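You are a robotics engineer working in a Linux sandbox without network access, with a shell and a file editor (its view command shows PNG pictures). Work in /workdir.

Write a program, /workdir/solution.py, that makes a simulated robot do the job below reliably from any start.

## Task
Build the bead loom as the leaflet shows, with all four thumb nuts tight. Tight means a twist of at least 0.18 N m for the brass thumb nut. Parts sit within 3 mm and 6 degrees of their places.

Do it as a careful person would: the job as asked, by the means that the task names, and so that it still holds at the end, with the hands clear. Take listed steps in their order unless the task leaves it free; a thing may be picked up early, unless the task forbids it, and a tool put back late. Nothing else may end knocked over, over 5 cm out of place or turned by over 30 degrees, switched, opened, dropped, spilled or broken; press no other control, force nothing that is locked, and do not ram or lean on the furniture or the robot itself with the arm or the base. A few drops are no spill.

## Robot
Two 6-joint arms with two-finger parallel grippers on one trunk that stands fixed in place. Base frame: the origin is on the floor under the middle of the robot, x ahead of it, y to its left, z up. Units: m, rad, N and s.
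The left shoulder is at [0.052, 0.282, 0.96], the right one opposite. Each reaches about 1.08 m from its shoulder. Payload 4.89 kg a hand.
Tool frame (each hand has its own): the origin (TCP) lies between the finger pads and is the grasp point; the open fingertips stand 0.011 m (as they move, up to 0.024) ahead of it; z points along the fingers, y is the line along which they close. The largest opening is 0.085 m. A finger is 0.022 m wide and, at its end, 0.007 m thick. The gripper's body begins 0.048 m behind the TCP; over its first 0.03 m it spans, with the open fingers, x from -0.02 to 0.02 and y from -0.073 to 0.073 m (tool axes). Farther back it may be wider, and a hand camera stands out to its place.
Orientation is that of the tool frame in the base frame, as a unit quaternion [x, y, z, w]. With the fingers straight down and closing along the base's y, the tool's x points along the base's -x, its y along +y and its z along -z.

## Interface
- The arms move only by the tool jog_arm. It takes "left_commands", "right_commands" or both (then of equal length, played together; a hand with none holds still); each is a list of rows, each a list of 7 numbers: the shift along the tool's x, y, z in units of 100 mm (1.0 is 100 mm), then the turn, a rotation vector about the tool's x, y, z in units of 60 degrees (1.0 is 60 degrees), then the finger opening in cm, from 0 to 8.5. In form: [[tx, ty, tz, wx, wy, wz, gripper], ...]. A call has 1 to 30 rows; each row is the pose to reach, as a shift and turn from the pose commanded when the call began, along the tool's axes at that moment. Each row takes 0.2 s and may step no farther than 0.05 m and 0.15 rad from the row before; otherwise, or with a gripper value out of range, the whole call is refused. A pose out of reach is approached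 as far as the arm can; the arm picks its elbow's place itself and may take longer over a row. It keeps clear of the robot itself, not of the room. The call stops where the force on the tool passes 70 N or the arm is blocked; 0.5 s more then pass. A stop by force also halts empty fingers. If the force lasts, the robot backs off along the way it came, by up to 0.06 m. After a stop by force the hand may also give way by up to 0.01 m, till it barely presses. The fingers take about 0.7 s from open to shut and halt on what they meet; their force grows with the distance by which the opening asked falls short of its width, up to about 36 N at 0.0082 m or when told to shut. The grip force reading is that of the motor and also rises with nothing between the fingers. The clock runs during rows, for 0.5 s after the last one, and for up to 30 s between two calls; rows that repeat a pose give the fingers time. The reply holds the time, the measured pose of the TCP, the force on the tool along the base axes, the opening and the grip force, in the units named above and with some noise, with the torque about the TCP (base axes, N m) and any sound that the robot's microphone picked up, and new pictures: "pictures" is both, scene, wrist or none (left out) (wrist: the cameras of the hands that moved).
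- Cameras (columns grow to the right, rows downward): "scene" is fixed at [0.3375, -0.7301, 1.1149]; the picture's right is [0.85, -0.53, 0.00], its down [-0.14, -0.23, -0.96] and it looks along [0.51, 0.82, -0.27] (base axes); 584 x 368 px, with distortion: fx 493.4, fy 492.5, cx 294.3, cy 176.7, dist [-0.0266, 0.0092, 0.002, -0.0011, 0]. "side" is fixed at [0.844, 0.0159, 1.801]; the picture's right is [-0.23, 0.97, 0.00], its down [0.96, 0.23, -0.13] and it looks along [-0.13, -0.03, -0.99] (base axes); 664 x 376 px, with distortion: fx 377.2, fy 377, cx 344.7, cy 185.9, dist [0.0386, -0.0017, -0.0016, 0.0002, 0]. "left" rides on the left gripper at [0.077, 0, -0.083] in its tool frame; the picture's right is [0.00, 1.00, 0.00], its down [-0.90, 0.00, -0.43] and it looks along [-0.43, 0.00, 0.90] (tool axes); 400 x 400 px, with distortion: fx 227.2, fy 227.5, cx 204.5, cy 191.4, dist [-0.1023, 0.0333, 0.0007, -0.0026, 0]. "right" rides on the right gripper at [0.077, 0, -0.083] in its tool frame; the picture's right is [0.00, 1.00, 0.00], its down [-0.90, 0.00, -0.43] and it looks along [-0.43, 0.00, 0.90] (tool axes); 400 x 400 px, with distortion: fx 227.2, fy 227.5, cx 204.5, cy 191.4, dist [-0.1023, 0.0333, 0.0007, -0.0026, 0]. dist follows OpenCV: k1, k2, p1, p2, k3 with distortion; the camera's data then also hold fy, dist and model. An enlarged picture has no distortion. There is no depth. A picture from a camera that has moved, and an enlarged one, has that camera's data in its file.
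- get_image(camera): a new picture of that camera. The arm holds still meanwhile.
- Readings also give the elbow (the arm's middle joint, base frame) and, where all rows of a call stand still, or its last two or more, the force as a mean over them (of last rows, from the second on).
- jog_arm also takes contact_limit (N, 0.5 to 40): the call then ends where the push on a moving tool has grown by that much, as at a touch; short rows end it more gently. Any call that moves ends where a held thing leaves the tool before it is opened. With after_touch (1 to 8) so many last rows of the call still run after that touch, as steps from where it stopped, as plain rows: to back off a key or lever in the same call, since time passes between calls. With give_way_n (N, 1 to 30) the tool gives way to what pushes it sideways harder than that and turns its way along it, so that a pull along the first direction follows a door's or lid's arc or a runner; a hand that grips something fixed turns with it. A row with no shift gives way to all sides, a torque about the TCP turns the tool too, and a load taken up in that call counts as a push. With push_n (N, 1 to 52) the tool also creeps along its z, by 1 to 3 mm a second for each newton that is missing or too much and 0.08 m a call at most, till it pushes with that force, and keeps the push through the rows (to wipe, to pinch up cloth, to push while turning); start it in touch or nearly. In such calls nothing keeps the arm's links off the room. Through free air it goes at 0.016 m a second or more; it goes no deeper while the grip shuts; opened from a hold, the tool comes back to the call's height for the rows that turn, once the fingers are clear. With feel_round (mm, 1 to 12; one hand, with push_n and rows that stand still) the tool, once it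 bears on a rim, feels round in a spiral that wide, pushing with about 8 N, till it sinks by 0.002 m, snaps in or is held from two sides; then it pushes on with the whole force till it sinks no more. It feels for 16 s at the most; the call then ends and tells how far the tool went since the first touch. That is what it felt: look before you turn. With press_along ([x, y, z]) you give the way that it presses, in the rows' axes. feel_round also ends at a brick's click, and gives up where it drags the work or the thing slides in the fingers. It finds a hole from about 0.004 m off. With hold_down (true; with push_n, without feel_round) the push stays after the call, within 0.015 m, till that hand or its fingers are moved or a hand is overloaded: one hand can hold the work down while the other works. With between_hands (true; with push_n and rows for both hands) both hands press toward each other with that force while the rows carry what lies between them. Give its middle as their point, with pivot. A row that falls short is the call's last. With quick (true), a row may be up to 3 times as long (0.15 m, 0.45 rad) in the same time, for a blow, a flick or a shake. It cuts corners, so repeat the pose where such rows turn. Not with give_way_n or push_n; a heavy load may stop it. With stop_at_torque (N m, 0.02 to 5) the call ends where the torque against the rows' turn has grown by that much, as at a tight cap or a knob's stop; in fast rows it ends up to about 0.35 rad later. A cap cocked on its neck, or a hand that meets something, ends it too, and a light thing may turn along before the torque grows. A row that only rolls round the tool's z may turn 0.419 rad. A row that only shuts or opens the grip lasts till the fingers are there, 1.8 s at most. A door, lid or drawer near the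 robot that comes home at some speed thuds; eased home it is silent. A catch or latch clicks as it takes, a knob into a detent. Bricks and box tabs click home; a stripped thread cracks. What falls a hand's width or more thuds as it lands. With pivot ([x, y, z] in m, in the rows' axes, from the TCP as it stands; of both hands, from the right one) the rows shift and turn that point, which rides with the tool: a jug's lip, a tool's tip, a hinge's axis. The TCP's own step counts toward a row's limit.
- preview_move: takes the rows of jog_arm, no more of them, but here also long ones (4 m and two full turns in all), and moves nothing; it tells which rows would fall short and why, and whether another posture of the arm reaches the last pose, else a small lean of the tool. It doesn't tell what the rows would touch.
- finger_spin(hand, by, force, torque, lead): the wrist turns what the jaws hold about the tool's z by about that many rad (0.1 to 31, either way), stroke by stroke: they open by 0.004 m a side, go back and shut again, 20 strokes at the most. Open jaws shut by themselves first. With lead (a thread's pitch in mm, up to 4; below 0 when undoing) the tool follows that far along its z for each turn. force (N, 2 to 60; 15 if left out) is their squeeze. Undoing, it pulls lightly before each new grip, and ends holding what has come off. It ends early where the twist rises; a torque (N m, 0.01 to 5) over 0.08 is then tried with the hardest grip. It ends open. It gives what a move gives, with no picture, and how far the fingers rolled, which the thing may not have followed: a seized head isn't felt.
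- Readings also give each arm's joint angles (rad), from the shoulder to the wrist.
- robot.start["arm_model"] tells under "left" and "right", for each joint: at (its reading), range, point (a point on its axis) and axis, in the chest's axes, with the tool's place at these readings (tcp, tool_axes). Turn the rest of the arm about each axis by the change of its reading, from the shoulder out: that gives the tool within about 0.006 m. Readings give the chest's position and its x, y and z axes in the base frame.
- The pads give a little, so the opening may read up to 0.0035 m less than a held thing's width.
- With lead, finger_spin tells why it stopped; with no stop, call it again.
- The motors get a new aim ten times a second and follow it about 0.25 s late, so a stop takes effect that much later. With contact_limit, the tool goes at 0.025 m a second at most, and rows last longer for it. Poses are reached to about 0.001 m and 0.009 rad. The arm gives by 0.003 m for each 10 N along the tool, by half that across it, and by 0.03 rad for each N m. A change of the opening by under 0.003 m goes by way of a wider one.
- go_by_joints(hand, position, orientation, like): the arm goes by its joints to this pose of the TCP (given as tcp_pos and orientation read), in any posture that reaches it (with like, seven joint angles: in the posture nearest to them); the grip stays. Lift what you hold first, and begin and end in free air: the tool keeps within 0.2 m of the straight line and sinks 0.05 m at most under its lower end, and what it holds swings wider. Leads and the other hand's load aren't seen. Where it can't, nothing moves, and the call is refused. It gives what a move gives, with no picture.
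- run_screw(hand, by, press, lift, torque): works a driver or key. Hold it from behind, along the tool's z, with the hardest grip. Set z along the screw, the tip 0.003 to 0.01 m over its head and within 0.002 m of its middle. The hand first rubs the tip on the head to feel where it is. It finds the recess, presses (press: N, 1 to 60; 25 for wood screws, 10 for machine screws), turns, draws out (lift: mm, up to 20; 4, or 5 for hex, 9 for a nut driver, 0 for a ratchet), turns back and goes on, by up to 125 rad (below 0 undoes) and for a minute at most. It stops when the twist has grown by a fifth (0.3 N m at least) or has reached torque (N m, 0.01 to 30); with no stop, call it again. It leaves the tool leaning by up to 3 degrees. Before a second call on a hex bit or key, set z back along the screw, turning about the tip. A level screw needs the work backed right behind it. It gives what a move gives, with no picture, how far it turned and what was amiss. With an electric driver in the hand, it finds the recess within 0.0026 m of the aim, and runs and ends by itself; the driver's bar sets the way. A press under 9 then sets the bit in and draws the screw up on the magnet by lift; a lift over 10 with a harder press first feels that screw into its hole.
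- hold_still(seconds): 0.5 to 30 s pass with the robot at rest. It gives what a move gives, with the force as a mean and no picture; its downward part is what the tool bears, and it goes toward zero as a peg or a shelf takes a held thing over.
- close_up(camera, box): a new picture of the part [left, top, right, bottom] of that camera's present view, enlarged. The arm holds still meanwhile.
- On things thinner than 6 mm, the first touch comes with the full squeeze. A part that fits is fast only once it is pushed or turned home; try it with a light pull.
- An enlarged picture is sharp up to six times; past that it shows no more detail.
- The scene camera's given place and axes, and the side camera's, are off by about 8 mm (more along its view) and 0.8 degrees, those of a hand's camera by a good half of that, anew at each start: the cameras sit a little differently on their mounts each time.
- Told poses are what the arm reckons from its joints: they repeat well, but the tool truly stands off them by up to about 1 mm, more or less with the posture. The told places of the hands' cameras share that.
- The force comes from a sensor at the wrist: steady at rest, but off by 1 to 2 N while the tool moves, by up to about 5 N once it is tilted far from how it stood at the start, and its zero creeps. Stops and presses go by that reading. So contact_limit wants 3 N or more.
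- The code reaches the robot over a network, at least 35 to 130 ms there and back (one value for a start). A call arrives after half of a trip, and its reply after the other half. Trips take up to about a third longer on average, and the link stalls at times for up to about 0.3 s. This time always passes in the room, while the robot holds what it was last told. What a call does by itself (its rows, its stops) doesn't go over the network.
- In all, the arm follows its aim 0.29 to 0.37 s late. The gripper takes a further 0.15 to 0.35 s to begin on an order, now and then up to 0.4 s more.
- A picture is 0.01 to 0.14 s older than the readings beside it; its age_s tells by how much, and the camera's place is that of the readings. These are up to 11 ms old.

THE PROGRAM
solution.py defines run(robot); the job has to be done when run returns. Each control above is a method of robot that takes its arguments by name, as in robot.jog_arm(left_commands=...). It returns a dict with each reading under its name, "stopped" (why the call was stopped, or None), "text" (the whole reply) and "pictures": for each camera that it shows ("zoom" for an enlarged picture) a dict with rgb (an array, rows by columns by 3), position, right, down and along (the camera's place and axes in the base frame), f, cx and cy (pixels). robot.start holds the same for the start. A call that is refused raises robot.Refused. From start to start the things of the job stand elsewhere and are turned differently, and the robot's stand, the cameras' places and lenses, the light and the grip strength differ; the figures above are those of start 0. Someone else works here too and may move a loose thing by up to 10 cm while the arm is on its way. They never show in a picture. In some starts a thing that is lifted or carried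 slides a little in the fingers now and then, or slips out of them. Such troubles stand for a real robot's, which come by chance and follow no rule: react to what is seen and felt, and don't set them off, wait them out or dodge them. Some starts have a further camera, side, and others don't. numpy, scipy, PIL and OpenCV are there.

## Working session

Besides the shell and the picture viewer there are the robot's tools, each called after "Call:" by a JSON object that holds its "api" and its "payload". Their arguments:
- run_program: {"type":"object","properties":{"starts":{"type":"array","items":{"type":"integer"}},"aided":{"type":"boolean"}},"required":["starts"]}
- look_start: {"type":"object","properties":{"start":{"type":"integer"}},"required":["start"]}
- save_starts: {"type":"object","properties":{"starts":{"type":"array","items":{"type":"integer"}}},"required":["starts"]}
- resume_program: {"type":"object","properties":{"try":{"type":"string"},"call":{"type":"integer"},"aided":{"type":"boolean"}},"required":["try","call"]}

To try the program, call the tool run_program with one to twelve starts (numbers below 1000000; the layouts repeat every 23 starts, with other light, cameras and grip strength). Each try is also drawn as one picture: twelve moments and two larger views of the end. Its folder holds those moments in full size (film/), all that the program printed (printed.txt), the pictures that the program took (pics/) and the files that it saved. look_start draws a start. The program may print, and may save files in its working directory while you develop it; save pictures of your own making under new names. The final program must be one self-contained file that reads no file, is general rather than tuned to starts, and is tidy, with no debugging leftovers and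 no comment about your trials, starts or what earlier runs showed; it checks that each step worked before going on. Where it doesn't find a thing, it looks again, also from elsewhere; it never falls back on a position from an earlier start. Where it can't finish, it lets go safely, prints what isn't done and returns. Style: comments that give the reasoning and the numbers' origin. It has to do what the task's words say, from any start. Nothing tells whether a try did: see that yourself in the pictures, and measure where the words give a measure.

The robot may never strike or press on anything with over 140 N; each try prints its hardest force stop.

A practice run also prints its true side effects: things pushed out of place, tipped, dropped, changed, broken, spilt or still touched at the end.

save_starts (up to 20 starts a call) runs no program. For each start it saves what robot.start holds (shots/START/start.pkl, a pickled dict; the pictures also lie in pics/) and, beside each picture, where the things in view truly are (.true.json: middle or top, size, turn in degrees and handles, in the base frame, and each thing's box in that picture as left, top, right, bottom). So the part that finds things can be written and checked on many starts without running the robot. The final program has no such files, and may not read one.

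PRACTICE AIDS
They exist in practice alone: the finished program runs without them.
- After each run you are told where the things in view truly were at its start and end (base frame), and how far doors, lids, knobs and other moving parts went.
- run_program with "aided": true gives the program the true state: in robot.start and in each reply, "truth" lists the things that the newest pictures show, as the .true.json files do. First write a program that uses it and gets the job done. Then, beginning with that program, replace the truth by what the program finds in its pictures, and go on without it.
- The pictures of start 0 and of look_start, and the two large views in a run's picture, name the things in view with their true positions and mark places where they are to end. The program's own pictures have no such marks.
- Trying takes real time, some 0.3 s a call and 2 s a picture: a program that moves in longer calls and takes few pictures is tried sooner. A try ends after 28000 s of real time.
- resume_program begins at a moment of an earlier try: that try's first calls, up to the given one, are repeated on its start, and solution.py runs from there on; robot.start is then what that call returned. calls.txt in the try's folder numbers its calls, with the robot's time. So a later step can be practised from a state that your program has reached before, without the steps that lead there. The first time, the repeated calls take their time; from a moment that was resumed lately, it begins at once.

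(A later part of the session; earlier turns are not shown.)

View /workdir/runs/036_start241/film.png

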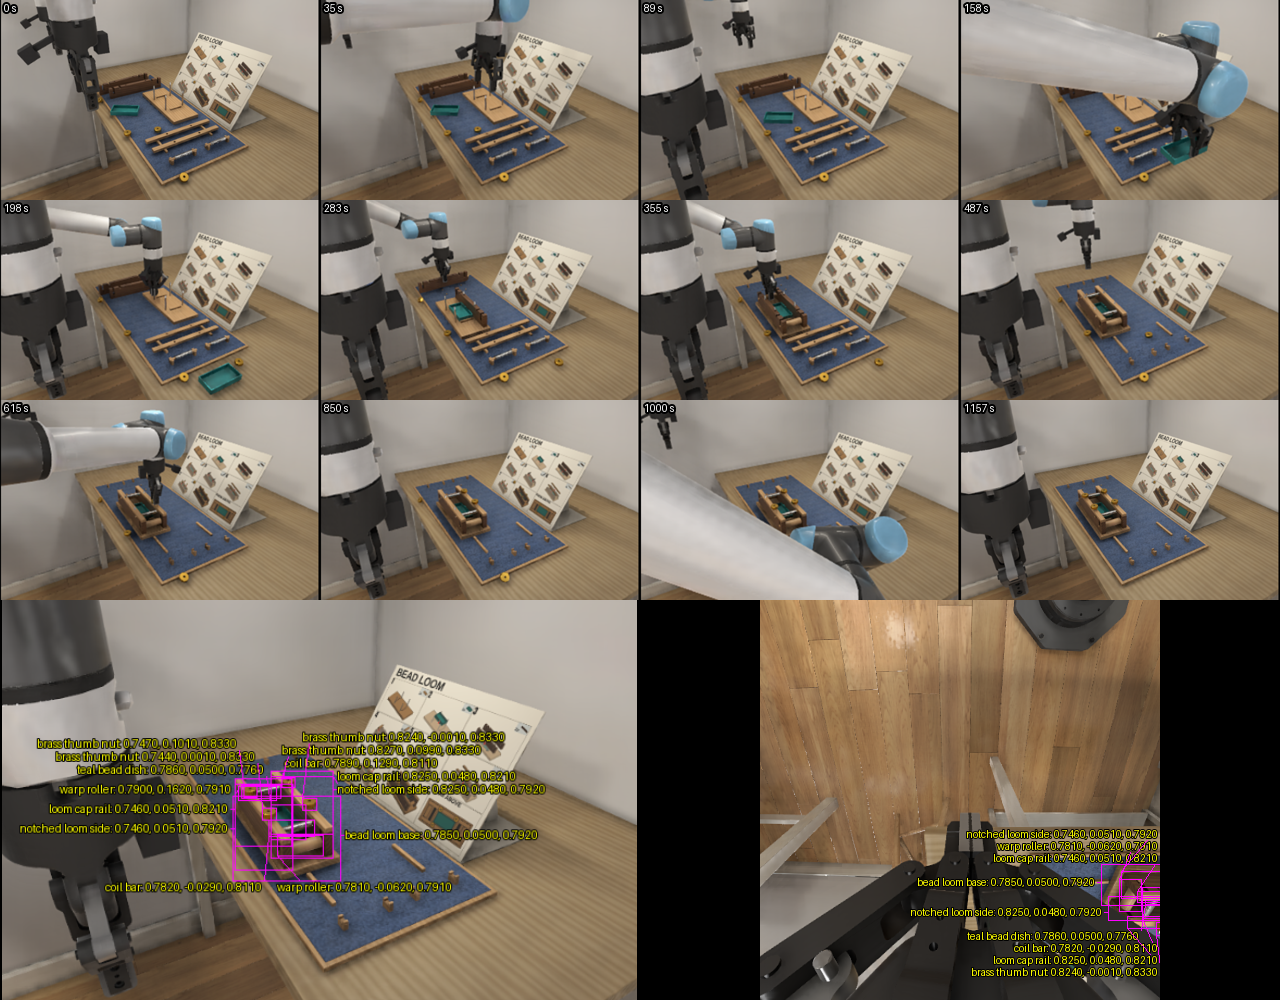

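View /workdir/runs/036_start238/film.png

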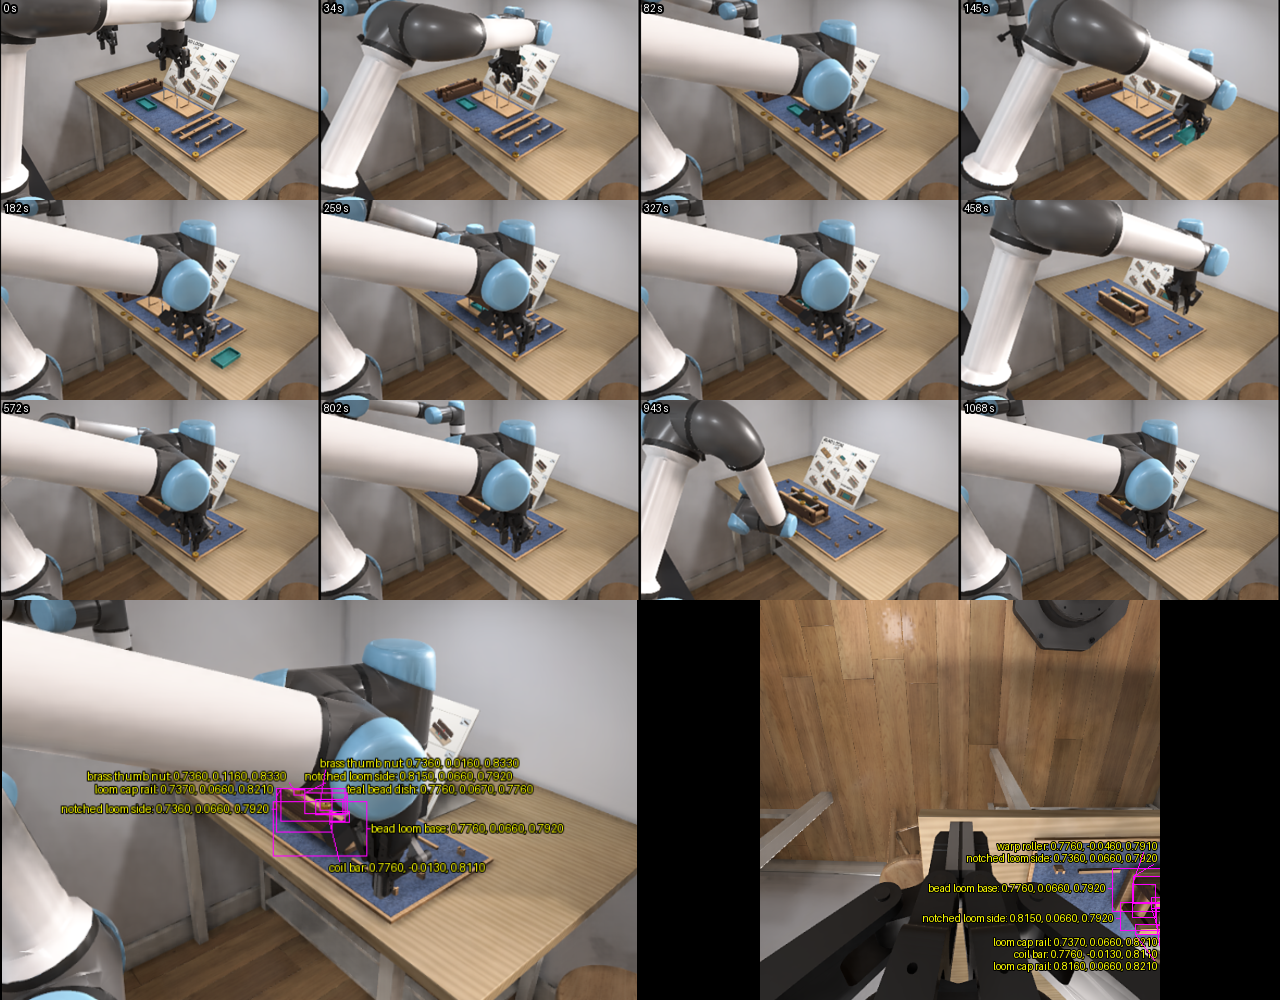

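Call:
{"api": "run_program", "payload": {"starts": [233,237,239,242,243,250,251,252,473,472,469,462], "aided": false}}

```text
start 233: the program ran to its end; ended at 844 s after 376 calls; force stops 0; side effects: none; picture: runs/037_start233/film.png
truly, at the start (base frame, m): bead loom base middle [0.875, 0.025, 0.792], turned -90.0 degrees; teal bead dish middle [0.677, 0.081, 0.759], turned 168.0 degrees; notched loom side middle [0.81, 0.215, 0.775], turned 0.0 degrees; loom cap rail middle [0.81, -0.165, 0.762], turned 0.0 degrees; warp roller middle [0.885, 0.334, 0.766], turned -90.0 degrees; coil bar middle [0.885, -0.281, 0.766], turned -90.0 degrees; notched loom side middle [0.81, 0.27, 0.775], turned 0.0 degrees; loom cap rail middle [0.81, -0.215, 0.762], turned 0.0 degrees; warp roller middle [0.75, 0.334, 0.766], turned -90.0 degrees; coil bar middle [0.75, -0.281, 0.766], turned -90.0 degrees; brass thumb nut middle [0.619, -0.039, 0.747], turned 55.0 degrees; brass thumb nut middle [0.766, 0.154, 0.757], turned 133.0 degrees; brass thumb nut middle [0.623, -0.159, 0.747], turned -83.0 degrees; brass thumb nut middle [0.613, -0.11, 0.747], turned 49.0 degrees; blue bead board middle [0.81, 0.025, 0.753], turned -90.0 degrees
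truly, at the end (base frame, m): bead loom base middle [0.806, 0.019, 0.792], turned -89.0 degrees; teal bead dish middle [0.807, 0.02, 0.776], turned 90.0 degrees; notched loom side middle [0.767, 0.019, 0.792], turned -89.0 degrees; loom cap rail middle [0.767, 0.019, 0.821], turned 91.0 degrees; warp roller middle [0.808, -0.092, 0.791], turned -90.0 degrees; coil bar middle [0.807, 0.099, 0.811], turned -90.0 degrees; notched loom side middle [0.846, 0.019, 0.792], turned -90.0 degrees; loom cap rail middle [0.847, 0.02, 0.821], turned 91.0 degrees; warp roller middle [0.806, 0.131, 0.791], turned -90.0 degrees; coil bar middle [0.808, -0.06, 0.811], turned -90.0 degrees; brass thumb nut middle [0.847, -0.03, 0.833], turned -160.0 degrees; brass thumb nut middle [0.767, -0.031, 0.833], turned -139.0 degrees; brass thumb nut middle [0.765, 0.069, 0.833], turned 80.0 degrees; brass thumb nut middle [0.845, 0.07, 0.833], turned -152.0 degrees
Trouble: the left arm was stopped (stopped in row 9 (left hand): the held thing left the tool; the commanded pose is now the measured one).
The loom is built and all four nuts are tight.

start 237: the program ran to its end; ended at 909 s after 397 calls; force stops 0; side effects: none; picture: runs/037_start237/film.png
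truly, at the start (base frame, m): bead loom base middle [0.925, 0.025, 0.792], turned -90.0 degrees; teal bead dish middle [0.791, 0.117, 0.759], turned 151.0 degrees; notched loom side middle [0.86, 0.215, 0.775], turned 0.0 degrees; loom cap rail middle [0.86, -0.165, 0.762], turned 0.0 degrees; warp roller middle [0.935, 0.334, 0.766], turned -90.0 degrees; coil bar middle [0.935, -0.281, 0.766], turned -90.0 degrees; notched loom side middle [0.86, 0.27, 0.775], turned 0.0 degrees; loom cap rail middle [0.86, -0.215, 0.762], turned 0.0 degrees; warp roller middle [0.8, 0.334, 0.766], turned -90.0 degrees; coil bar middle [0.8, -0.281, 0.766], turned -90.0 degrees; brass thumb nut middle [0.688, 0.11, 0.752], turned 64.0 degrees; brass thumb nut middle [0.733, 0.038, 0.757], turned -80.0 degrees; brass thumb nut middle [0.687, -0.222, 0.752], turned -98.0 degrees; brass thumb nut middle [0.68, 0.19, 0.747], turned 92.0 degrees; blue bead board middle [0.86, 0.025, 0.753], turned -90.0 degrees
truly, at the end (base frame, m): bead loom base middle [0.814, 0.001, 0.792], turned -92.0 degrees; teal bead dish middle [0.814, 0.001, 0.776], turned 89.0 degrees; notched loom side middle [0.775, 0.002, 0.792], turned -92.0 degrees; loom cap rail middle [0.775, 0.002, 0.821], turned 88.0 degrees; warp roller middle [0.819, 0.113, 0.791], turned -92.0 degrees; coil bar middle [0.817, 0.081, 0.811], turned -92.0 degrees; notched loom side middle [0.855, 0.0, 0.792], turned -91.0 degrees; loom cap rail middle [0.855, 0.001, 0.821], turned 88.0 degrees; warp roller middle [0.813, -0.111, 0.791], turned -91.0 degrees; coil bar middle [0.813, -0.079, 0.811], turned -91.0 degrees; brass thumb nut middle [0.776, 0.052, 0.833], turned 172.0 degrees; brass thumb nut middle [0.856,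 0.05, 0.833], turned 54.0 degrees; brass thumb nut middle [0.773, -0.048, 0.833], turned 82.0 degrees; brass thumb nut middle [0.853, -0.05, 0.833], turned -114.0 degrees
Trouble: the left arm was stopped (stopped in row 8 (left hand): the held thing left the tool; the commanded pose is now the measured one).
The loom is built and all four nuts are tight.

start 239: the program ran to its end; ended at 637 s after 285 calls; force stops 0; side effects: pressed on wally- with the arm or base; picture: runs/037_start239/film.png
truly, at the start (base frame, m): bead loom base middle [0.925, 0.075, 0.792], turned -90.0 degrees; teal bead dish middle [0.734, 0.177, 0.759], turned 35.0 degrees; notched loom side middle [0.86, 0.265, 0.775], turned 0.0 degrees; loom cap rail middle [0.86, -0.115, 0.762], turned 0.0 degrees; warp roller middle [0.935, 0.384, 0.766], turned -90.0 degrees; coil bar middle [0.935, -0.231, 0.766], turned -90.0 degrees; notched loom side middle [0.781, 0.466, 0.748], turned -180.0 degrees; loom cap rail middle [0.86, -0.165, 0.762], turned 0.0 degrees; warp roller middle [0.8, 0.384, 0.766], turned -90.0 degrees; coil bar middle [0.8, -0.231, 0.766], turned -90.0 degrees; brass thumb nut middle [0.874, 0.339, 0.757], turned 111.0 degrees; brass thumb nut middle [0.686, -0.093, 0.751], turned -98.0 degrees; brass thumb nut middle [0.701, -0.25, 0.757], turned -162.0 degrees; brass thumb nut middle [0.707, -0.004, 0.757], turned -115.0 degrees; blue bead board middle [0.86, 0.075, 0.753], turned -90.0 degrees
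truly, at the end (base frame, m): bead loom base middle [0.763, 0.081, 0.792], turned -91.0 degrees; teal bead dish middle [0.731, 0.562, 0.749], turned 1.0 degrees; notched loom side middle [0.86, 0.265, 0.775], turned 0.0 degrees; loom cap rail middle [0.86, -0.115, 0.762], turned 0.0 degrees; warp roller middle [0.935, 0.384, 0.766], turned -90.0 degrees; coil bar middle [0.935, -0.231, 0.766], turned -90.0 degrees; notched loom side middle [0.781, 0.466, 0.748], turned -180.0 degrees; loom cap rail middle [0.86, -0.165, 0.762], turned 0.0 degrees; warp roller middle [0.8, 0.384, 0.766], turned -90.0 degrees; coil bar middle [0.8, -0.231, 0.766], turned -90.0 degrees; brass thumb nut middle [0.874, 0.339, 0.757], turned 111.0 degrees; brass thumb nut middle [0.686, -0.093, 0.751], turned -98.0 degrees; brass thumb nut middle [0.701, -0.25, 0.757], turned -162.0 degrees; brass thumb nut middle [0.76, -0.312, 0.747], turned -159.0 degrees
: the left arm was stopped (stopped in row 4 (left hand): the arm was blocked (forearm on something outside); the commanded pose is now the measured one).
Trouble: the left arm did not arrive.
Trouble: the left arm was stopped (stopped in row 4 (left hand): the arm was blocked (forearm on something outside); the commanded pose is now the measured one).
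Trouble: the left arm did not arrive.
Trouble: the left arm was stopped (stopped in row 4 (left hand): the arm was blocked (forearm on something outside); the commanded pose is now the measured one).
Trouble: the left arm was stopped (stopped in row 2 (left hand): the arm was blocked; the commanded pose is now the measured one).
Trouble: the right arm was stopped (stopped in row 7 (right hand): the held thing left the tool; the commanded pose is now the measured one).
Trouble: the left arm was stopped (stopped in row 15 (left hand): the arm was blocked; the commanded pose is now the measured one).
Trouble: the fingers did not close squarely on the dish.
Trouble: the left arm was stopped (stopped in row 9 (left hand): the arm was blocked (forearm on something outside); the commanded pose is now the measured one).
Trouble: the left arm was stopped (stopped in row 14 (left hand): the arm was blocked; the commanded pose is now the measured one).
Trouble: the left arm was stopped (stopped in row 14 (left hand): the arm was blocked; the commanded pose is now the measured one).
Trouble: the left arm was stopped (stopped in row 15 (left hand): the arm was blocked; the commanded pose is now the measured one).
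Trouble: the left arm was stopped (stopped in row 2 (left hand): the arm was blocked; the commanded pose is now the measured one).
Trouble: the left arm was stopped (stopped in row 2 (left hand): the arm was blocked; the commanded pose is now the measured one).
Trouble: the left arm was stopped (stopped in row 2 (left hand): the arm was blocked; the commanded pose is now the measured one).
Trouble: the left arm was stopped (stopped in row 2 (left hand): the arm was blocked (forearm on something outside); the commanded pose is now the measured one).
Trouble: the left arm was stopped (stopped in row 2 (left hand): the arm was blocked; the commanded pose is now the measured one).
Not done: dish not fitted, side not fitted, side not fitted, roller not fitted, roller not fitted, coil bar not fitted, coil bar not fitted, rail not fitted, rail not fitted, nut not fitted, nut not fitted, nut not fitted, nut not fitted.

start 242: the program ran to its end; ended at 938 s after 412 calls; force stops 0; side effects: none; picture: runs/037_start242/film.png
truly, at the start (base frame, m): bead loom base middle [0.925, 0.025, 0.792], turned -90.0 degrees; teal bead dish middle [0.806, 0.038, 0.759], turned -67.0 degrees; notched loom side middle [0.86, 0.215, 0.775], turned 0.0 degrees; loom cap rail middle [0.86, -0.165, 0.762], turned 0.0 degrees; warp roller middle [0.935, 0.334, 0.766], turned -90.0 degrees; coil bar middle [0.935, -0.281, 0.766], turned -90.0 degrees; notched loom side middle [0.945, 0.425, 0.748], turned 179.0 degrees; loom cap rail middle [0.86, -0.215, 0.762], turned 0.0 degrees; warp roller middle [0.8, 0.334, 0.766], turned -90.0 degrees; coil bar middle [0.8, -0.281, 0.766], turned -90.0 degrees; brass thumb nut middle [0.682, -0.247, 0.749], turned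 83.0 degrees; brass thumb nut middle [0.836, -0.088, 0.757], turned -27.0 degrees; brass thumb nut middle [0.678, 0.028, 0.747], turned -176.0 degrees; brass thumb nut middle [0.686, 0.187, 0.751], turned -117.0 degrees
truly, at the end (base frame, m): bead loom base middle [0.805, 0.015, 0.792], turned -91.0 degrees; teal bead dish middle [0.805, 0.016, 0.776], turned -91.0 degrees; notched loom side middle [0.845, 0.014, 0.792], turned -90.0 degrees; loom cap rail middle [0.765, 0.016, 0.821], turned 89.0 degrees; warp roller middle [0.804, -0.097, 0.791], turned -91.0 degrees; coil bar middle [0.806, 0.095, 0.811], turned -90.0 degrees; notched loom side middle [0.765, 0.016, 0.792], turned 89.0 degrees; loom cap rail middle [0.845, 0.014, 0.821], turned 89.0 degrees; warp roller middle [0.806, 0.127, 0.791], turned -91.0 degrees; coil bar middle [0.805, -0.065, 0.811], turned -91.0 degrees; brass thumb nut middle [0.766, 0.065, 0.833], turned -118.0 degrees; brass thumb nut middle [0.844, -0.036, 0.833], turned 114.0 degrees; brass thumb nut middle [0.846, 0.064, 0.833], turned -61.0 degrees; brass thumb nut middle [0.764, -0.035, 0.833], turned -22.0 degrees
The loom is built and all four nuts are tight.

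start 243: the program ran to its end; ended at 891 s after 390 calls; force stops 0; side effects: none; picture: runs/037_start243/film.png
truly, at the start (base frame, m): bead loom base middle [0.906, 0.138, 0.792], turned 92.0 degrees; teal bead dish middle [0.785, 0.2, 0.759], turned -90.0 degrees; notched loom side middle [0.698, 0.353, 0.775], turned 96.0 degrees; loom cap rail middle [0.86, -0.065, 0.762], turned 0.0 degrees; warp roller middle [0.935, 0.434, 0.766], turned -90.0 degrees; coil bar middle [0.935, -0.181, 0.766], turned -90.0 degrees; notched loom side middle [0.98, 0.515, 0.748], turned 174.0 degrees; loom cap rail middle [0.86, -0.115, 0.762], turned 0.0 degrees; warp roller middle [0.8, 0.434, 0.766], turned -90.0 degrees; coil bar middle [0.8, -0.181, 0.766], turned -90.0 degrees; brass thumb nut middle [0.707, 0.032, 0.757], turned 159.0 degrees; brass thumb nut middle [0.938, -0.253, 0.747], turned 164.0 degrees; brass thumb nut middle [0.771, 0.317, 0.757], turned 96.0 degrees; brass thumb nut middle [0.754, 0.091, 0.757], turned -126.0 degrees
truly, at the end (base frame, m): bead loom base middle [0.754, 0.102, 0.792], turned 90.0 degrees; teal bead dish middle [0.754, 0.102, 0.776], turned -90.0 degrees; notched loom side middle [0.795, 0.102, 0.792], turned 90.0 degrees; loom cap rail middle [0.715, 0.103, 0.821], turned 90.0 degrees; warp roller middle [0.754, -0.01, 0.791], turned -90.0 degrees; coil bar middle [0.754, 0.182, 0.811], turned -90.0 degrees; notched loom side middle [0.714, 0.102, 0.792], turned 90.0 degrees; loom cap rail middle [0.794, 0.102, 0.821], turned 90.0 degrees; warp roller middle [0.754, 0.214, 0.791], turned -90.0 degrees; coil bar middle [0.755, 0.022, 0.811], turned -90.0 degrees; brass thumb nut middle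 [0.714, 0.052, 0.833], turned -46.0 degrees; brass thumb nut middle [0.714, 0.152, 0.833], turned -120.0 degrees; brass thumb nut middle [0.794, 0.052, 0.833], turned -138.0 degrees; brass thumb nut middle [0.794, 0.152, 0.833], turned 25.0 degrees
The loom is built and all four nuts are tight.

start 250: the program ran to its end; ended at 787 s after 347 calls; force stops 0; side effects: none; picture: runs/037_start250/film.png
truly, at the start (base frame, m): bead loom base middle [0.875, -0.025, 0.792], turned -90.0 degrees; teal bead dish middle [0.661, 0.022, 0.759], turned -74.0 degrees; notched loom side middle [0.81, 0.165, 0.775], turned 0.0 degrees; loom cap rail middle [0.81, -0.215, 0.762], turned 0.0 degrees; warp roller middle [0.885, 0.284, 0.766], turned -90.0 degrees; coil bar middle [0.885, -0.331, 0.766], turned -90.0 degrees; notched loom side middle [0.81, 0.22, 0.775], turned 0.0 degrees; loom cap rail middle [0.81, -0.265, 0.762], turned 0.0 degrees; warp roller middle [0.75, 0.284, 0.766], turned -90.0 degrees; coil bar middle [0.75, -0.331, 0.766], turned -90.0 degrees; brass thumb nut middle [0.72, -0.171, 0.757], turned -95.0 degrees; brass thumb nut middle [0.864, -0.406, 0.747], turned 84.0 degrees; brass thumb nut middle [0.786, -0.025, 0.757], turned 49.0 degrees; brass thumb nut middle [0.805, -0.396, 0.749], turned -37.0 degrees; blue bead board middle [0.81, -0.025, 0.753], turned -90.0 degrees
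truly, at the end (base frame, m): bead loom base middle [0.806, -0.02, 0.792], turned -90.0 degrees; teal bead dish middle [0.806, -0.019, 0.776], turned -91.0 degrees; notched loom side middle [0.767, -0.019, 0.792], turned -90.0 degrees; loom cap rail middle [0.766, -0.019, 0.821], turned 90.0 degrees; warp roller middle [0.805, -0.132, 0.791], turned -90.0 degrees; coil bar middle [0.808, 0.061, 0.811], turned -91.0 degrees; notched loom side middle [0.846, -0.02, 0.792], turned -91.0 degrees; loom cap rail middle [0.846, -0.019, 0.821], turned 89.0 degrees; warp roller middle [0.809, 0.092, 0.791], turned -91.0 degrees; coil bar middle [0.805, -0.1, 0.811], turned -91.0 degrees; brass thumb nut middle [0.845, -0.07, 0.833], turned 8.0 degrees; brass thumb nut middle [0.766, 0.031, 0.833], turned -22.0 degrees; brass thumb nut middle [0.846, 0.03, 0.833], turned -171.0 degrees; brass thumb nut middle [0.765, -0.069, 0.833], turned -166.0 degrees
The loom is built and all four nuts are tight.

start 251: the program ran to its end; ended at 838 s after 382 calls; force stops 0; side effects: none; picture: runs/037_start251/film.png
truly, at the start (base frame, m): bead loom base middle [0.875, -0.025, 0.792], turned -90.0 degrees; teal bead dish middle [0.745, 0.057, 0.759], turned -112.0 degrees; notched loom side middle [0.81, 0.165, 0.775], turned 0.0 degrees; loom cap rail middle [0.81, -0.215, 0.762], turned 0.0 degrees; warp roller middle [0.885, 0.284, 0.766], turned -90.0 degrees; coil bar middle [0.885, -0.331, 0.766], turned -90.0 degrees; notched loom side middle [0.833, 0.199, 0.775], turned 1.0 degrees; loom cap rail middle [0.81, -0.265, 0.762], turned 0.0 degrees; warp roller middle [0.75, 0.284, 0.766], turned -90.0 degrees; coil bar middle [0.75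, -0.331, 0.766], turned -90.0 degrees; brass thumb nut middle [0.7, -0.096, 0.757], turned -14.0 degrees; brass thumb nut middle [0.636, -0.183, 0.751], turned -102.0 degrees; brass thumb nut middle [0.923, -0.407, 0.747], turned 11.0 degrees; brass thumb nut middle [0.636, -0.03, 0.75], turned 130.0 degrees; blue bead board middle [0.81, -0.025, 0.753], turned -90.0 degrees
truly, at the end (base frame, m): bead loom base middle [0.804, -0.02, 0.792], turned -91.0 degrees; teal bead dish middle [0.803, -0.02, 0.776], turned -90.0 degrees; notched loom side middle [0.844, -0.02, 0.792], turned -91.0 degrees; loom cap rail middle [0.764, -0.02, 0.821], turned 89.0 degrees; warp roller middle [0.803, -0.132, 0.791], turned -90.0 degrees; coil bar middle [0.806, 0.06, 0.811], turned -91.0 degrees; notched loom side middle [0.764, -0.02, 0.792], turned -91.0 degrees; loom cap rail middle [0.844, -0.02, 0.821], turned 89.0 degrees; warp roller middle [0.805, 0.092, 0.791], turned -91.0 degrees; coil bar middle [0.804, -0.1, 0.811], turned -91.0 degrees; brass thumb nut middle [0.845, 0.03, 0.833], turned 132.0 degrees; brass thumb nut middle [0.763, -0.069, 0.833], turned 56.0 degrees; brass thumb nut middle [0.843, -0.07, 0.833], turned -112.0 degrees; brass thumb nut middle [0.765, 0.031, 0.833], turned -69.0 degrees
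The loom is built and all four nuts are tight.

start 252: the program ran to its end; ended at 290 s after 141 calls; force stops 0; side effects: none; picture: runs/037_start252/film.png
truly, at the start (base frame, m): bead loom base middle [0.925, -0.025, 0.792], turned -90.0 degrees; teal bead dish middle [0.767, 0.003, 0.759], turned 1.0 degrees; notched loom side middle [0.86, 0.165, 0.775], turned 0.0 degrees; loom cap rail middle [0.86, -0.215, 0.762], turned 0.0 degrees; warp roller middle [0.935, 0.284, 0.766], turned -90.0 degrees; coil bar middle [0.935, -0.331, 0.766], turned -90.0 degrees; notched loom side middle [0.945, 0.377, 0.765], turned -2.0 degrees; loom cap rail middle [0.86, -0.265, 0.762], turned 0.0 degrees; warp roller middle [0.8, 0.284, 0.766], turned -90.0 degrees; coil bar middle [0.8, -0.331, 0.766], turned -90.0 degrees; brass thumb nut middle [0.679, -0.154, 0.747], turned 96.0 degrees; brass thumb nut middle [0.752, -0.402, 0.747], turned -10.0 degrees; brass thumb nut middle [0.687, 0.173, 0.751], turned -23.0 degrees; brass thumb nut middle [0.687, -0.318, 0.751], turned -116.0 degrees
truly, at the end (base frame, m): bead loom base middle [0.804, -0.017, 0.792], turned -89.0 degrees; teal bead dish middle [0.804, -0.016, 0.776], turned -89.0 degrees; notched loom side middle [0.845, -0.016, 0.792], turned -90.0 degrees; loom cap rail middle [0.86, -0.215, 0.762], turned 0.0 degrees; warp roller middle [0.935, 0.284, 0.766], turned -90.0 degrees; coil bar middle [0.935, -0.331, 0.766], turned -90.0 degrees; notched loom side middle [0.945, 0.377, 0.765], turned -2.0 degrees; loom cap rail middle [0.86, -0.265, 0.762], turned 0.0 degrees; warp roller middle [0.8, 0.284, 0.766], turned -90.0 degrees; coil bar middle [0.8, -0.331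, 0.766], turned -90.0 degrees; brass thumb nut middle [0.679, -0.154, 0.747], turned 96.0 degrees; brass thumb nut middle [0.752, -0.402, 0.747], turned -10.0 degrees; brass thumb nut middle [0.687, 0.173, 0.751], turned -23.0 degrees; brass thumb nut middle [0.687, -0.318, 0.751], turned -117.0 degrees
e left arm was stopped (stopped in row 2 (left hand): the arm was blocked (forearm on something outside); the commanded pose is now the measured one).
Trouble: the left arm was stopped (stopped in row 2 (left hand): the arm was blocked; the commanded pose is now the measured one).
Trouble: the left arm was stopped (stopped in row 2 (left hand): the arm was blocked; the commanded pose is now the measured one).
Trouble: the left arm was stopped (stopped in row 2 (left hand): the arm was blocked (forearm on something outside); the commanded pose is now the measured one).
Trouble: the left arm was stopped (stopped in row 2 (left hand): the arm was blocked; the commanded pose is now the measured one).
Trouble: the left arm was stopped (stopped in row 2 (left hand): the arm was blocked (forearm on something outside); the commanded pose is now the measured one).
Trouble: the left arm was stopped (stopped in row 2 (left hand): the arm was blocked (forearm on something outside); the commanded pose is now the measured one).
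Trouble: the left arm was stopped (stopped in row 2 (left hand): the arm was blocked (forearm on something outside); the commanded pose is now the measured one).
Trouble: the left arm was stopped (stopped in row 2 (left hand): the arm was blocked (forearm on something outside); the commanded pose is now the measured one).
Trouble: the left arm was stopped (stopped in row 2 (left hand): the arm was blocked; the commanded pose is now the measured one).
Trouble: the left arm was stopped (stopped in row 2 (left hand): the arm was blocked (forearm on something outside); the commanded pose is now the measured one).
Trouble: the left arm was stopped (stopped in row 2 (left hand): the arm was blocked (forearm on something outside); the commanded pose is now the measured one).
Trouble: the left arm was stopped (stopped in row 2 (left hand): the arm was blocked (forearm on something outside); the commanded pose is now the measured one).
Trouble: the left arm was stopped (stopped in row 2 (left hand): the arm was blocked (forearm on something outside); the commanded pose is now the measured one).
Trouble: the left arm was stopped (stopped in row 2 (left hand): the arm was blocked (forearm on something outside); the commanded pose is now the measured one).
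Not done: side not fitted, roller not fitted, roller not fitted, coil bar not fitted, coil bar not fitted, rail not fitted, rail not fitted, nut not fitted, nut not fitted, nut not fitted, nut not fitted.

start 473: the program ran to its end; ended at 945 s after 417 calls; force stops 0; side effects: none; picture: runs/037_start473/film.png
truly, at the start (base frame, m): bead loom base middle [0.906, 0.138, 0.792], turned 92.0 degrees; teal bead dish middle [0.785, 0.2, 0.759], turned -90.0 degrees; notched loom side middle [0.698, 0.353, 0.775], turned 96.0 degrees; loom cap rail middle [0.86, -0.065, 0.762], turned 0.0 degrees; warp roller middle [0.935, 0.434, 0.766], turned -90.0 degrees; coil bar middle [0.935, -0.181, 0.766], turned -90.0 degrees; notched loom side middle [0.98, 0.515, 0.748], turned 174.0 degrees; loom cap rail middle [0.86, -0.115, 0.762], turned 0.0 degrees; warp roller middle [0.8, 0.434, 0.766], turned -90.0 degrees; coil bar middle [0.8, -0.181, 0.766], turned -90.0 degrees; brass thumb nut middle [0.707, 0.032, 0.757], turned 159.0 degrees; brass thumb nut middle [0.938, -0.253, 0.747], turned 164.0 degrees; brass thumb nut middle [0.771, 0.317, 0.757], turned 96.0 degrees; brass thumb nut middle [0.754, 0.091, 0.757], turned -126.0 degrees; blue bead board middle [0.86, 0.125, 0.753], turned -90.0 degrees
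truly, at the end (base frame, m): bead loom base middle [0.754, 0.105, 0.792], turned 91.0 degrees; teal bead dish middle [0.755, 0.104, 0.776], turned -90.0 degrees; notched loom side middle [0.794, 0.105, 0.792], turned 90.0 degrees; loom cap rail middle [0.714, 0.105, 0.821], turned 90.0 degrees; warp roller middle [0.755, -0.007, 0.791], turned -90.0 degrees; coil bar middle [0.754, 0.185, 0.811], turned -89.0 degrees; notched loom side middle [0.714, 0.104, 0.792], turned 90.0 degrees; loom cap rail middle [0.794, 0.105, 0.821], turned 90.0 degrees; warp roller middle [0.754, 0.217, 0.791], turned -90.0 degrees; coil bar middle [0.755, 0.025, 0.811], turned -89.0 degrees; brass thumb nut middle [0.793, 0.155, 0.833], turned -59.0 degrees; brass thumb nut middle [0.713, 0.154, 0.833], turned -113.0 degrees; brass thumb nut middle [0.794, 0.055, 0.833], turned -138.0 degrees; brass thumb nut middle [0.714, 0.054, 0.833], turned 10.0 degrees
Trouble: the nut is not where it was expected.
The loom is built and all four nuts are tight.

start 472: the program ran to its end; ended at 1148 s after 479 calls; force stops 0; side effects: none; picture: runs/037_start472/film.png
truly, at the start (base frame, m): bead loom base middle [0.925, 0.025, 0.792], turned -90.0 degrees; teal bead dish middle [0.806, 0.038, 0.759], turned -67.0 degrees; notched loom side middle [0.86, 0.215, 0.775], turned 0.0 degrees; loom cap rail middle [0.86, -0.165, 0.762], turned 0.0 degrees; warp roller middle [0.935, 0.334, 0.766], turned -90.0 degrees; coil bar middle [0.935, -0.281, 0.766], turned -90.0 degrees; notched loom side middle [0.945, 0.425, 0.748], turned 179.0 degrees; loom cap rail middle [0.86, -0.215, 0.762], turned 0.0 degrees; warp roller middle [0.8, 0.334, 0.766], turned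 -90.0 degrees; coil bar middle [0.8, -0.281, 0.766], turned -90.0 degrees; brass thumb nut middle [0.682, -0.247, 0.749], turned 83.0 degrees; brass thumb nut middle [0.836, -0.088, 0.757], turned -27.0 degrees; brass thumb nut middle [0.678, 0.028, 0.747], turned -176.0 degrees; brass thumb nut middle [0.686, 0.187, 0.751], turned -117.0 degrees; blue bead board middle [0.86, 0.025, 0.753], turned -90.0 degrees
truly, at the end (base frame, m): bead loom base middle [0.806, 0.018, 0.792], turned -92.0 degrees; teal bead dish middle [0.806, 0.018, 0.776], turned -91.0 degrees; notched loom side middle [0.847, 0.017, 0.792], turned -91.0 degrees; loom cap rail middle [0.767, 0.019, 0.821], turned 89.0 degrees; warp roller middle [0.805, -0.094, 0.791], turned -91.0 degrees; coil bar middle [0.809, 0.098, 0.811], turned -91.0 degrees; notched loom side middle [0.767, 0.019, 0.792], turned 89.0 degrees; loom cap rail middle [0.847, 0.017, 0.821], turned 89.0 degrees; warp roller middle [0.81, 0.129, 0.791], turned -91.0 degrees; coil bar middle [0.806, -0.062, 0.811], turned -91.0 degrees; brass thumb nut middle [0.768, 0.069, 0.833], turned -115.0 degrees; brass thumb nut middle [0.845, -0.034, 0.833], turned 122.0 degrees; brass thumb nut middle [0.848, 0.066, 0.833], turned -49.0 degrees; brass thumb nut middle [0.765, -0.031, 0.833], turned -20.0 degrees
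Trouble: the left arm was stopped (stopped in row 13 (left hand): the held thing left the tool; the commanded pose is now the measured one).
Trouble: the side has shifted in the fingers.
The loom is built and all four nuts are tight.

start 469: the program ran to its end; ended at 1034 s after 467 calls; force stops 0; side effects: none; picture: runs/037_start469/film.png
truly, at the start (base frame, m): bead loom base middle [0.925, 0.075, 0.792], turned -90.0 degrees; teal bead dish middle [0.734, 0.177, 0.759], turned 35.0 degrees; notched loom side middle [0.86, 0.265, 0.775], turned 0.0 degrees; loom cap rail middle [0.86, -0.115, 0.762], turned 0.0 degrees; warp roller middle [0.935, 0.384, 0.766], turned -90.0 degrees; coil bar middle [0.935, -0.231, 0.766], turned -90.0 degrees; notched loom side middle [0.781, 0.466, 0.748], turned -180.0 degrees; loom cap rail middle [0.86, -0.165, 0.762], turned 0.0 degrees; warp roller middle [0.8, 0.384, 0.766], turned -90.0 degrees; coil bar middle [0.8, -0.231, 0.766], turned -90.0 degrees; brass thumb nut middle [0.874, 0.339, 0.757], turned 111.0 degrees; brass thumb nut middle [0.686, -0.093, 0.751], turned -98.0 degrees; brass thumb nut middle [0.701, -0.25, 0.757], turned -162.0 degrees; brass thumb nut middle [0.707, -0.004, 0.757], turned -115.0 degrees
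truly, at the end (base frame, m): bead loom base middle [0.762, 0.086, 0.792], turned -89.0 degrees; teal bead dish middle [0.761, 0.086, 0.776], turned -89.0 degrees; notched loom side middle [0.802, 0.087, 0.792], turned -89.0 degrees; loom cap rail middle [0.723, 0.085, 0.821], turned 91.0 degrees; warp roller middle [0.766, -0.026, 0.791], turned -89.0 degrees; coil bar middle [0.764, 0.006, 0.811], turned -89.0 degrees; notched loom side middle [0.722, 0.085, 0.792], turned 91.0 degrees; loom cap rail middle [0.802, 0.087, 0.821], turned 91.0 degrees; warp roller middle [0.76, 0.197, 0.791], turned -89.0 degrees; coil bar middle [0.761, 0.166, 0.811], turned -89.0 degrees; brass thumb nut middle [0.803, 0.037, 0.833], turned -130.0 degrees; brass thumb nut middle [0.721, 0.135, 0.833], turned 30.0 degrees; brass thumb nut middle [0.723, 0.035, 0.833], turned 2.0 degrees; brass thumb nut middle [0.801, 0.137, 0.833], turned 46.0 degrees
Trouble: the base is not where it was expected.
Trouble: the right arm was stopped (stopped in row 7 (right hand): the held thing left the tool; the commanded pose is now the measured one).
The loom is built and all four nuts are tight.

start 462: the program ran to its end; ended at 733 s after 311 calls; force stops 0; side effects: none; picture: runs/037_start462/film.png
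truly, at the start (base frame, m): bead loom base middle [0.672, 0.566, 0.792], turned -45.0 degrees; teal bead dish middle [0.52, 0.52, 0.759], turned -45.0 degrees; notched loom side middle [0.491, 0.654, 0.775], turned 45.0 degrees; loom cap rail middle [0.76, 0.385, 0.762], turned 45.0 degrees; warp roller middle [0.46, 0.791, 0.766], turned -45.0 degrees; coil bar middle [0.895, 0.356, 0.766], turned -45.0 degrees; notched loom side middle [0.387, 0.659, 0.775], turned 45.0 degrees; loom cap rail middle [0.795, 0.35, 0.762], turned 45.0 degrees; warp roller middle [0.365, 0.696, 0.766], turned -45.0 degrees; coil bar middle [0.8, 0.261, 0.766], turned -45.0 degrees; brass thumb nut middle [0.669, 0.355, 0.757], turned -149.0 degrees; brass thumb nut middle [0.573, 0.296, 0.747], turned 41.0 degrees; brass thumb nut middle [0.467, 0.409, 0.747], turned 28.0 degrees; brass thumb nut middle [0.799, 0.195, 0.757], turned 78.0 degrees
truly, at the end (base frame, m): bead loom base middle [0.674, 0.567, 0.792], turned -46.0 degrees; teal bead dish middle [0.673, 0.567, 0.776], turned -45.0 degrees; notched loom side middle [0.645, 0.539, 0.792], turned -45.0 degrees; loom cap rail middle [0.702, 0.595, 0.821], turned -45.0 degrees; warp roller middle [0.595, 0.647, 0.791], turned -45.0 degrees; coil bar middle [0.617, 0.624, 0.811], turned -46.0 degrees; notched loom side middle [0.702, 0.595, 0.792], turned -45.0 degrees; loom cap rail middle [0.645, 0.539, 0.821], turned -45.0 degrees; warp roller middle [0.753, 0.488, 0.791], turned -45.0 degrees; coil bar middle [0.73, 0.51, 0.811], turned -45.0 degrees; brass thumb nut middle [0.667, 0.631, 0.833], turned 45.0 degrees; brass thumb nut middle [0.68, 0.503, 0.833], turned 171.0 degrees; brass thumb nut middle [0.737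, 0.559, 0.833], turned 172.0 degrees; brass thumb nut middle [0.61, 0.575, 0.833], turned -106.0 degrees; blue bead board middle [0.626, 0.52, 0.753], turned -45.0 degrees
The loom is built and all four nuts are tight.
```

View /workdir/runs/037_start239/film.png

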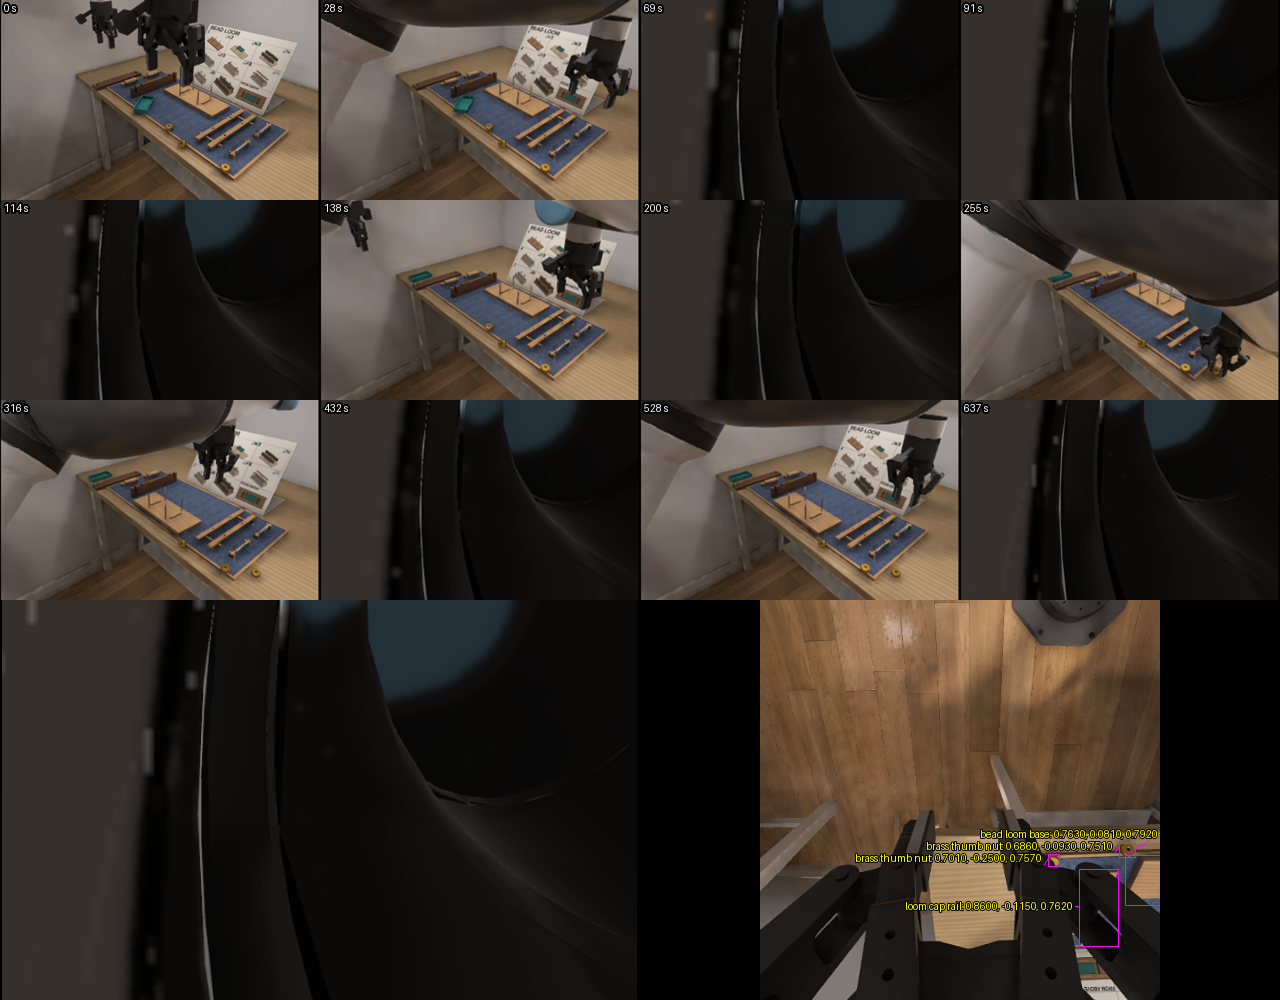

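View /workdir/runs/037_start252/film.png

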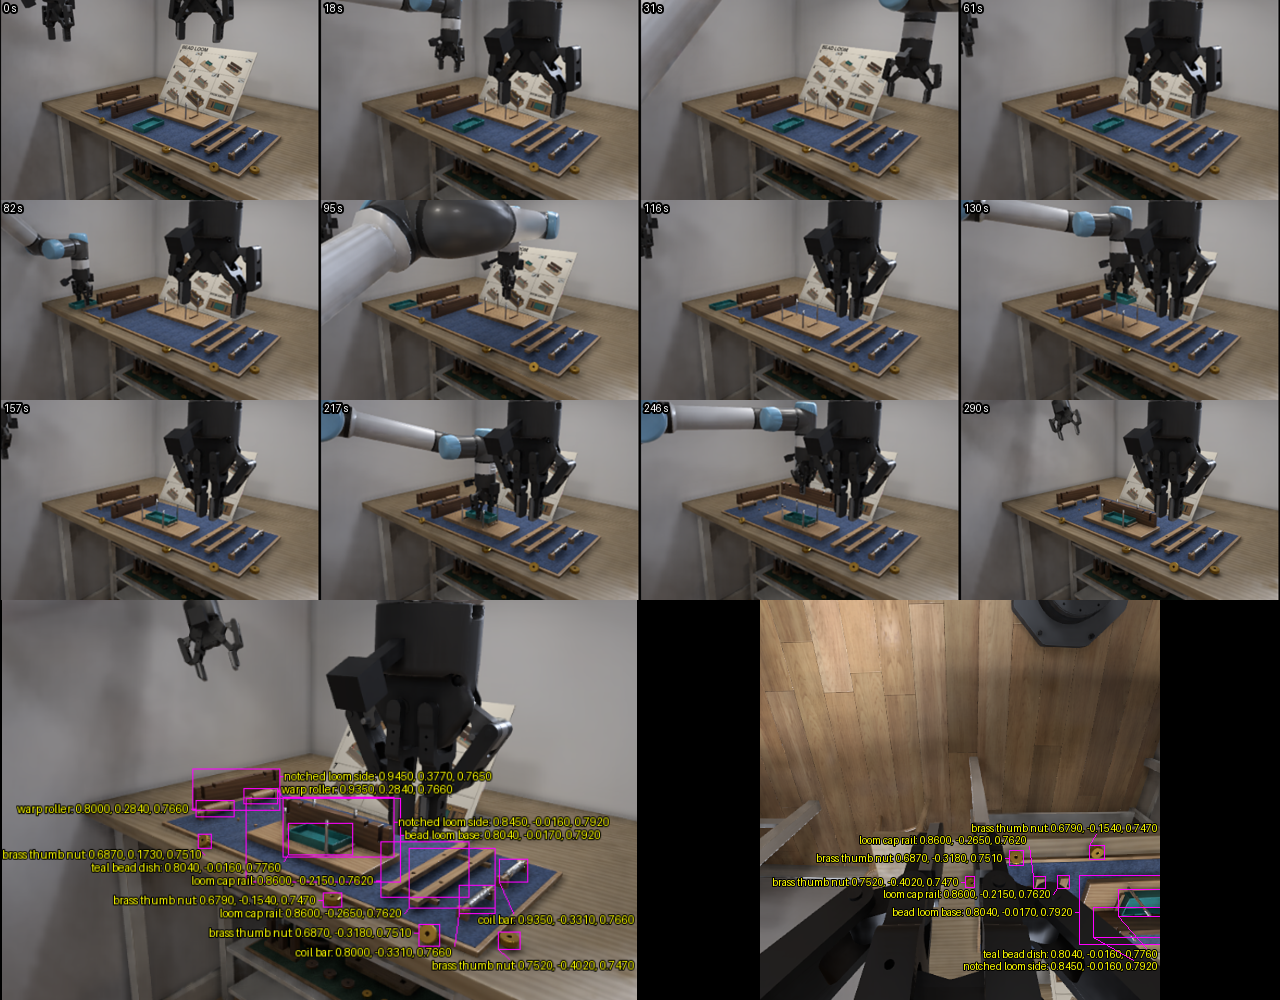

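```bash
cd /workdir; for s in 239 252; do echo == $s; cut -c1-150 runs/037_start$s/printed.txt | head -14; ls runs/037_start$s/pics | grep png | tr '\n' ' '; done
```

```text
== 239
Trouble: the left arm was stopped (stopped in row 16 (left hand): the arm was blocked (forearm on something outside); the commanded pose is now the me
Trouble: the left arm did not arrive.
Trouble: the left arm was stopped (stopped in row 2 (left hand): the arm was blocked (forearm on something outside); the commanded pose is now the mea
Trouble: the left arm was stopped (stopped in row 4 (left hand): the arm was blocked (forearm on something outside); the commanded pose is now the mea
Trouble: the left arm was stopped (stopped in row 4 (left hand): the arm was blocked (forearm on something outside); the commanded pose is now the mea
Trouble: the left arm did not arrive.
Trouble: the left arm was stopped (stopped in row 4 (left hand): the arm was blocked (forearm on something outside); the commanded pose is now the mea
Trouble: the left arm did not arrive.
Trouble: the left arm was stopped (stopped in row 4 (left hand): the arm was blocked (forearm on something outside); the commanded pose is now the mea
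Trouble: the left arm did not arrive.
Trouble: the left arm was stopped (stopped in row 4 (left hand): the arm was blocked (forearm on something outside); the commanded pose is now the mea
Trouble: the left arm was stopped (stopped in row 2 (left hand): the arm was blocked; the commanded pose is now the measured one).
Trouble: the right arm was stopped (stopped in row 7 (right hand): the held thing left the tool; the commanded pose is now the measured one).
Trouble: the left arm was stopped (stopped in row 15 (left hand): the arm was blocked; the commanded pose is now the measured one).
000_left.png 000_right.png 000_scene.png 000_side.png 007_left.png 010_left.png 012_left.png 014_left.png 017_left.png 021_right.png 023_right.png 026_right.png 028_right.png 030_right.png 034_zoom.png 088_left.png 090_left.png 092_left.png 095_left.png 097_left.png 101_right.png 103_right.png 105_right.png 108_right.png 110_right.png 113_zoom.png 124_left.png 126_left.png 128_left.png 131_left.png 133_left.png 136_right.png 139_right.png 141_right.png 143_right.png 145_right.png 148_zoom.png 159_zoom.png 162_left.png 174_left.png 179_left.png 181_left.png 184_left.png 186_left.png 188_left.png 191_right.png 193_right.png 196_right.png 198_right.png 200_right.png 204_zoom.png 212_left.png 215_left.png 217_left.png 219_left.png 221_left.png 224_right.png 226_right.png 228_right.png 231_right.png 233_right.png 237_zoom.png 242_left.png 244_left.png 246_left.png 248_left.png 251_left.png 254_right.png 256_right.png 258_right.png 260_right.png 262_right.png 269_left.png 271_left.png 273_left.png 275_left.png 277_left.png 281_right.png 283_right.png 285_right.png 287_right.png 289_right.png 296_left.png 298_left.png 300_left.png 302_left.png 304_left.png 307_right.png 310_right.png 312_right.png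 314_right.png 316_right.png == 252
Trouble: the left arm was stopped (stopped in row 3 (left hand): the held thing left the tool; the commanded pose is now the measured one).
Trouble: the left arm was stopped (stopped in row 16 (left hand): the arm was blocked (forearm on something outside); the commanded pose is now the me
Trouble: the left arm was stopped (stopped in row 2 (left hand): the arm was blocked; the commanded pose is now the measured one).
Trouble: the left arm was stopped (stopped in row 2 (left hand): the arm was blocked (forearm on something outside); the commanded pose is now the mea
Trouble: the left arm was stopped (stopped in row 2 (left hand): the arm was blocked; the commanded pose is now the measured one).
Trouble: the left arm was stopped (stopped in row 2 (left hand): the arm was blocked (forearm on something outside); the commanded pose is now the mea
Trouble: the left arm was stopped (stopped in row 2 (left hand): the arm was blocked (forearm on something outside); the commanded pose is now the mea
Trouble: the left arm was stopped (stopped in row 2 (left hand): the arm was blocked; the commanded pose is now the measured one).
Trouble: the left arm was stopped (stopped in row 2 (left hand): the arm was blocked (forearm on something outside); the commanded pose is now the mea
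Trouble: the left arm was stopped (stopped in row 2 (left hand): the arm was blocked; the commanded pose is now the measured one).
Trouble: the left arm was stopped (stopped in row 2 (left hand): the arm was blocked; the commanded pose is now the measured one).
Trouble: the left arm was stopped (stopped in row 2 (left hand): the arm was blocked (forearm on something outside); the commanded pose is now the mea
Trouble: the left arm was stopped (stopped in row 2 (left hand): the arm was blocked; the commanded pose is now the measured one).
Trouble: the left arm was stopped (stopped in row 2 (left hand): the arm was blocked (forearm on something outside); the commanded pose is now the mea
000_left.png 000_right.png 000_scene.png 000_side.png 008_left.png 010_left.png 013_left.png 015_left.png 018_left.png 022_right.png 024_right.png 027_right.png 029_right.png 032_right.png 036_zoom.png 050_zoom.png 054_right.png 066_right.png 070_zoom.png 078_left.png 085_left.png 087_left.png 090_left.png 092_left.png 094_left.png 098_right.png 100_right.png 103_right.png 105_right.png 107_right.png 111_zoom.png 118_left.png 123_left.png 126_left.png 132_left.png 140_left.png 
```

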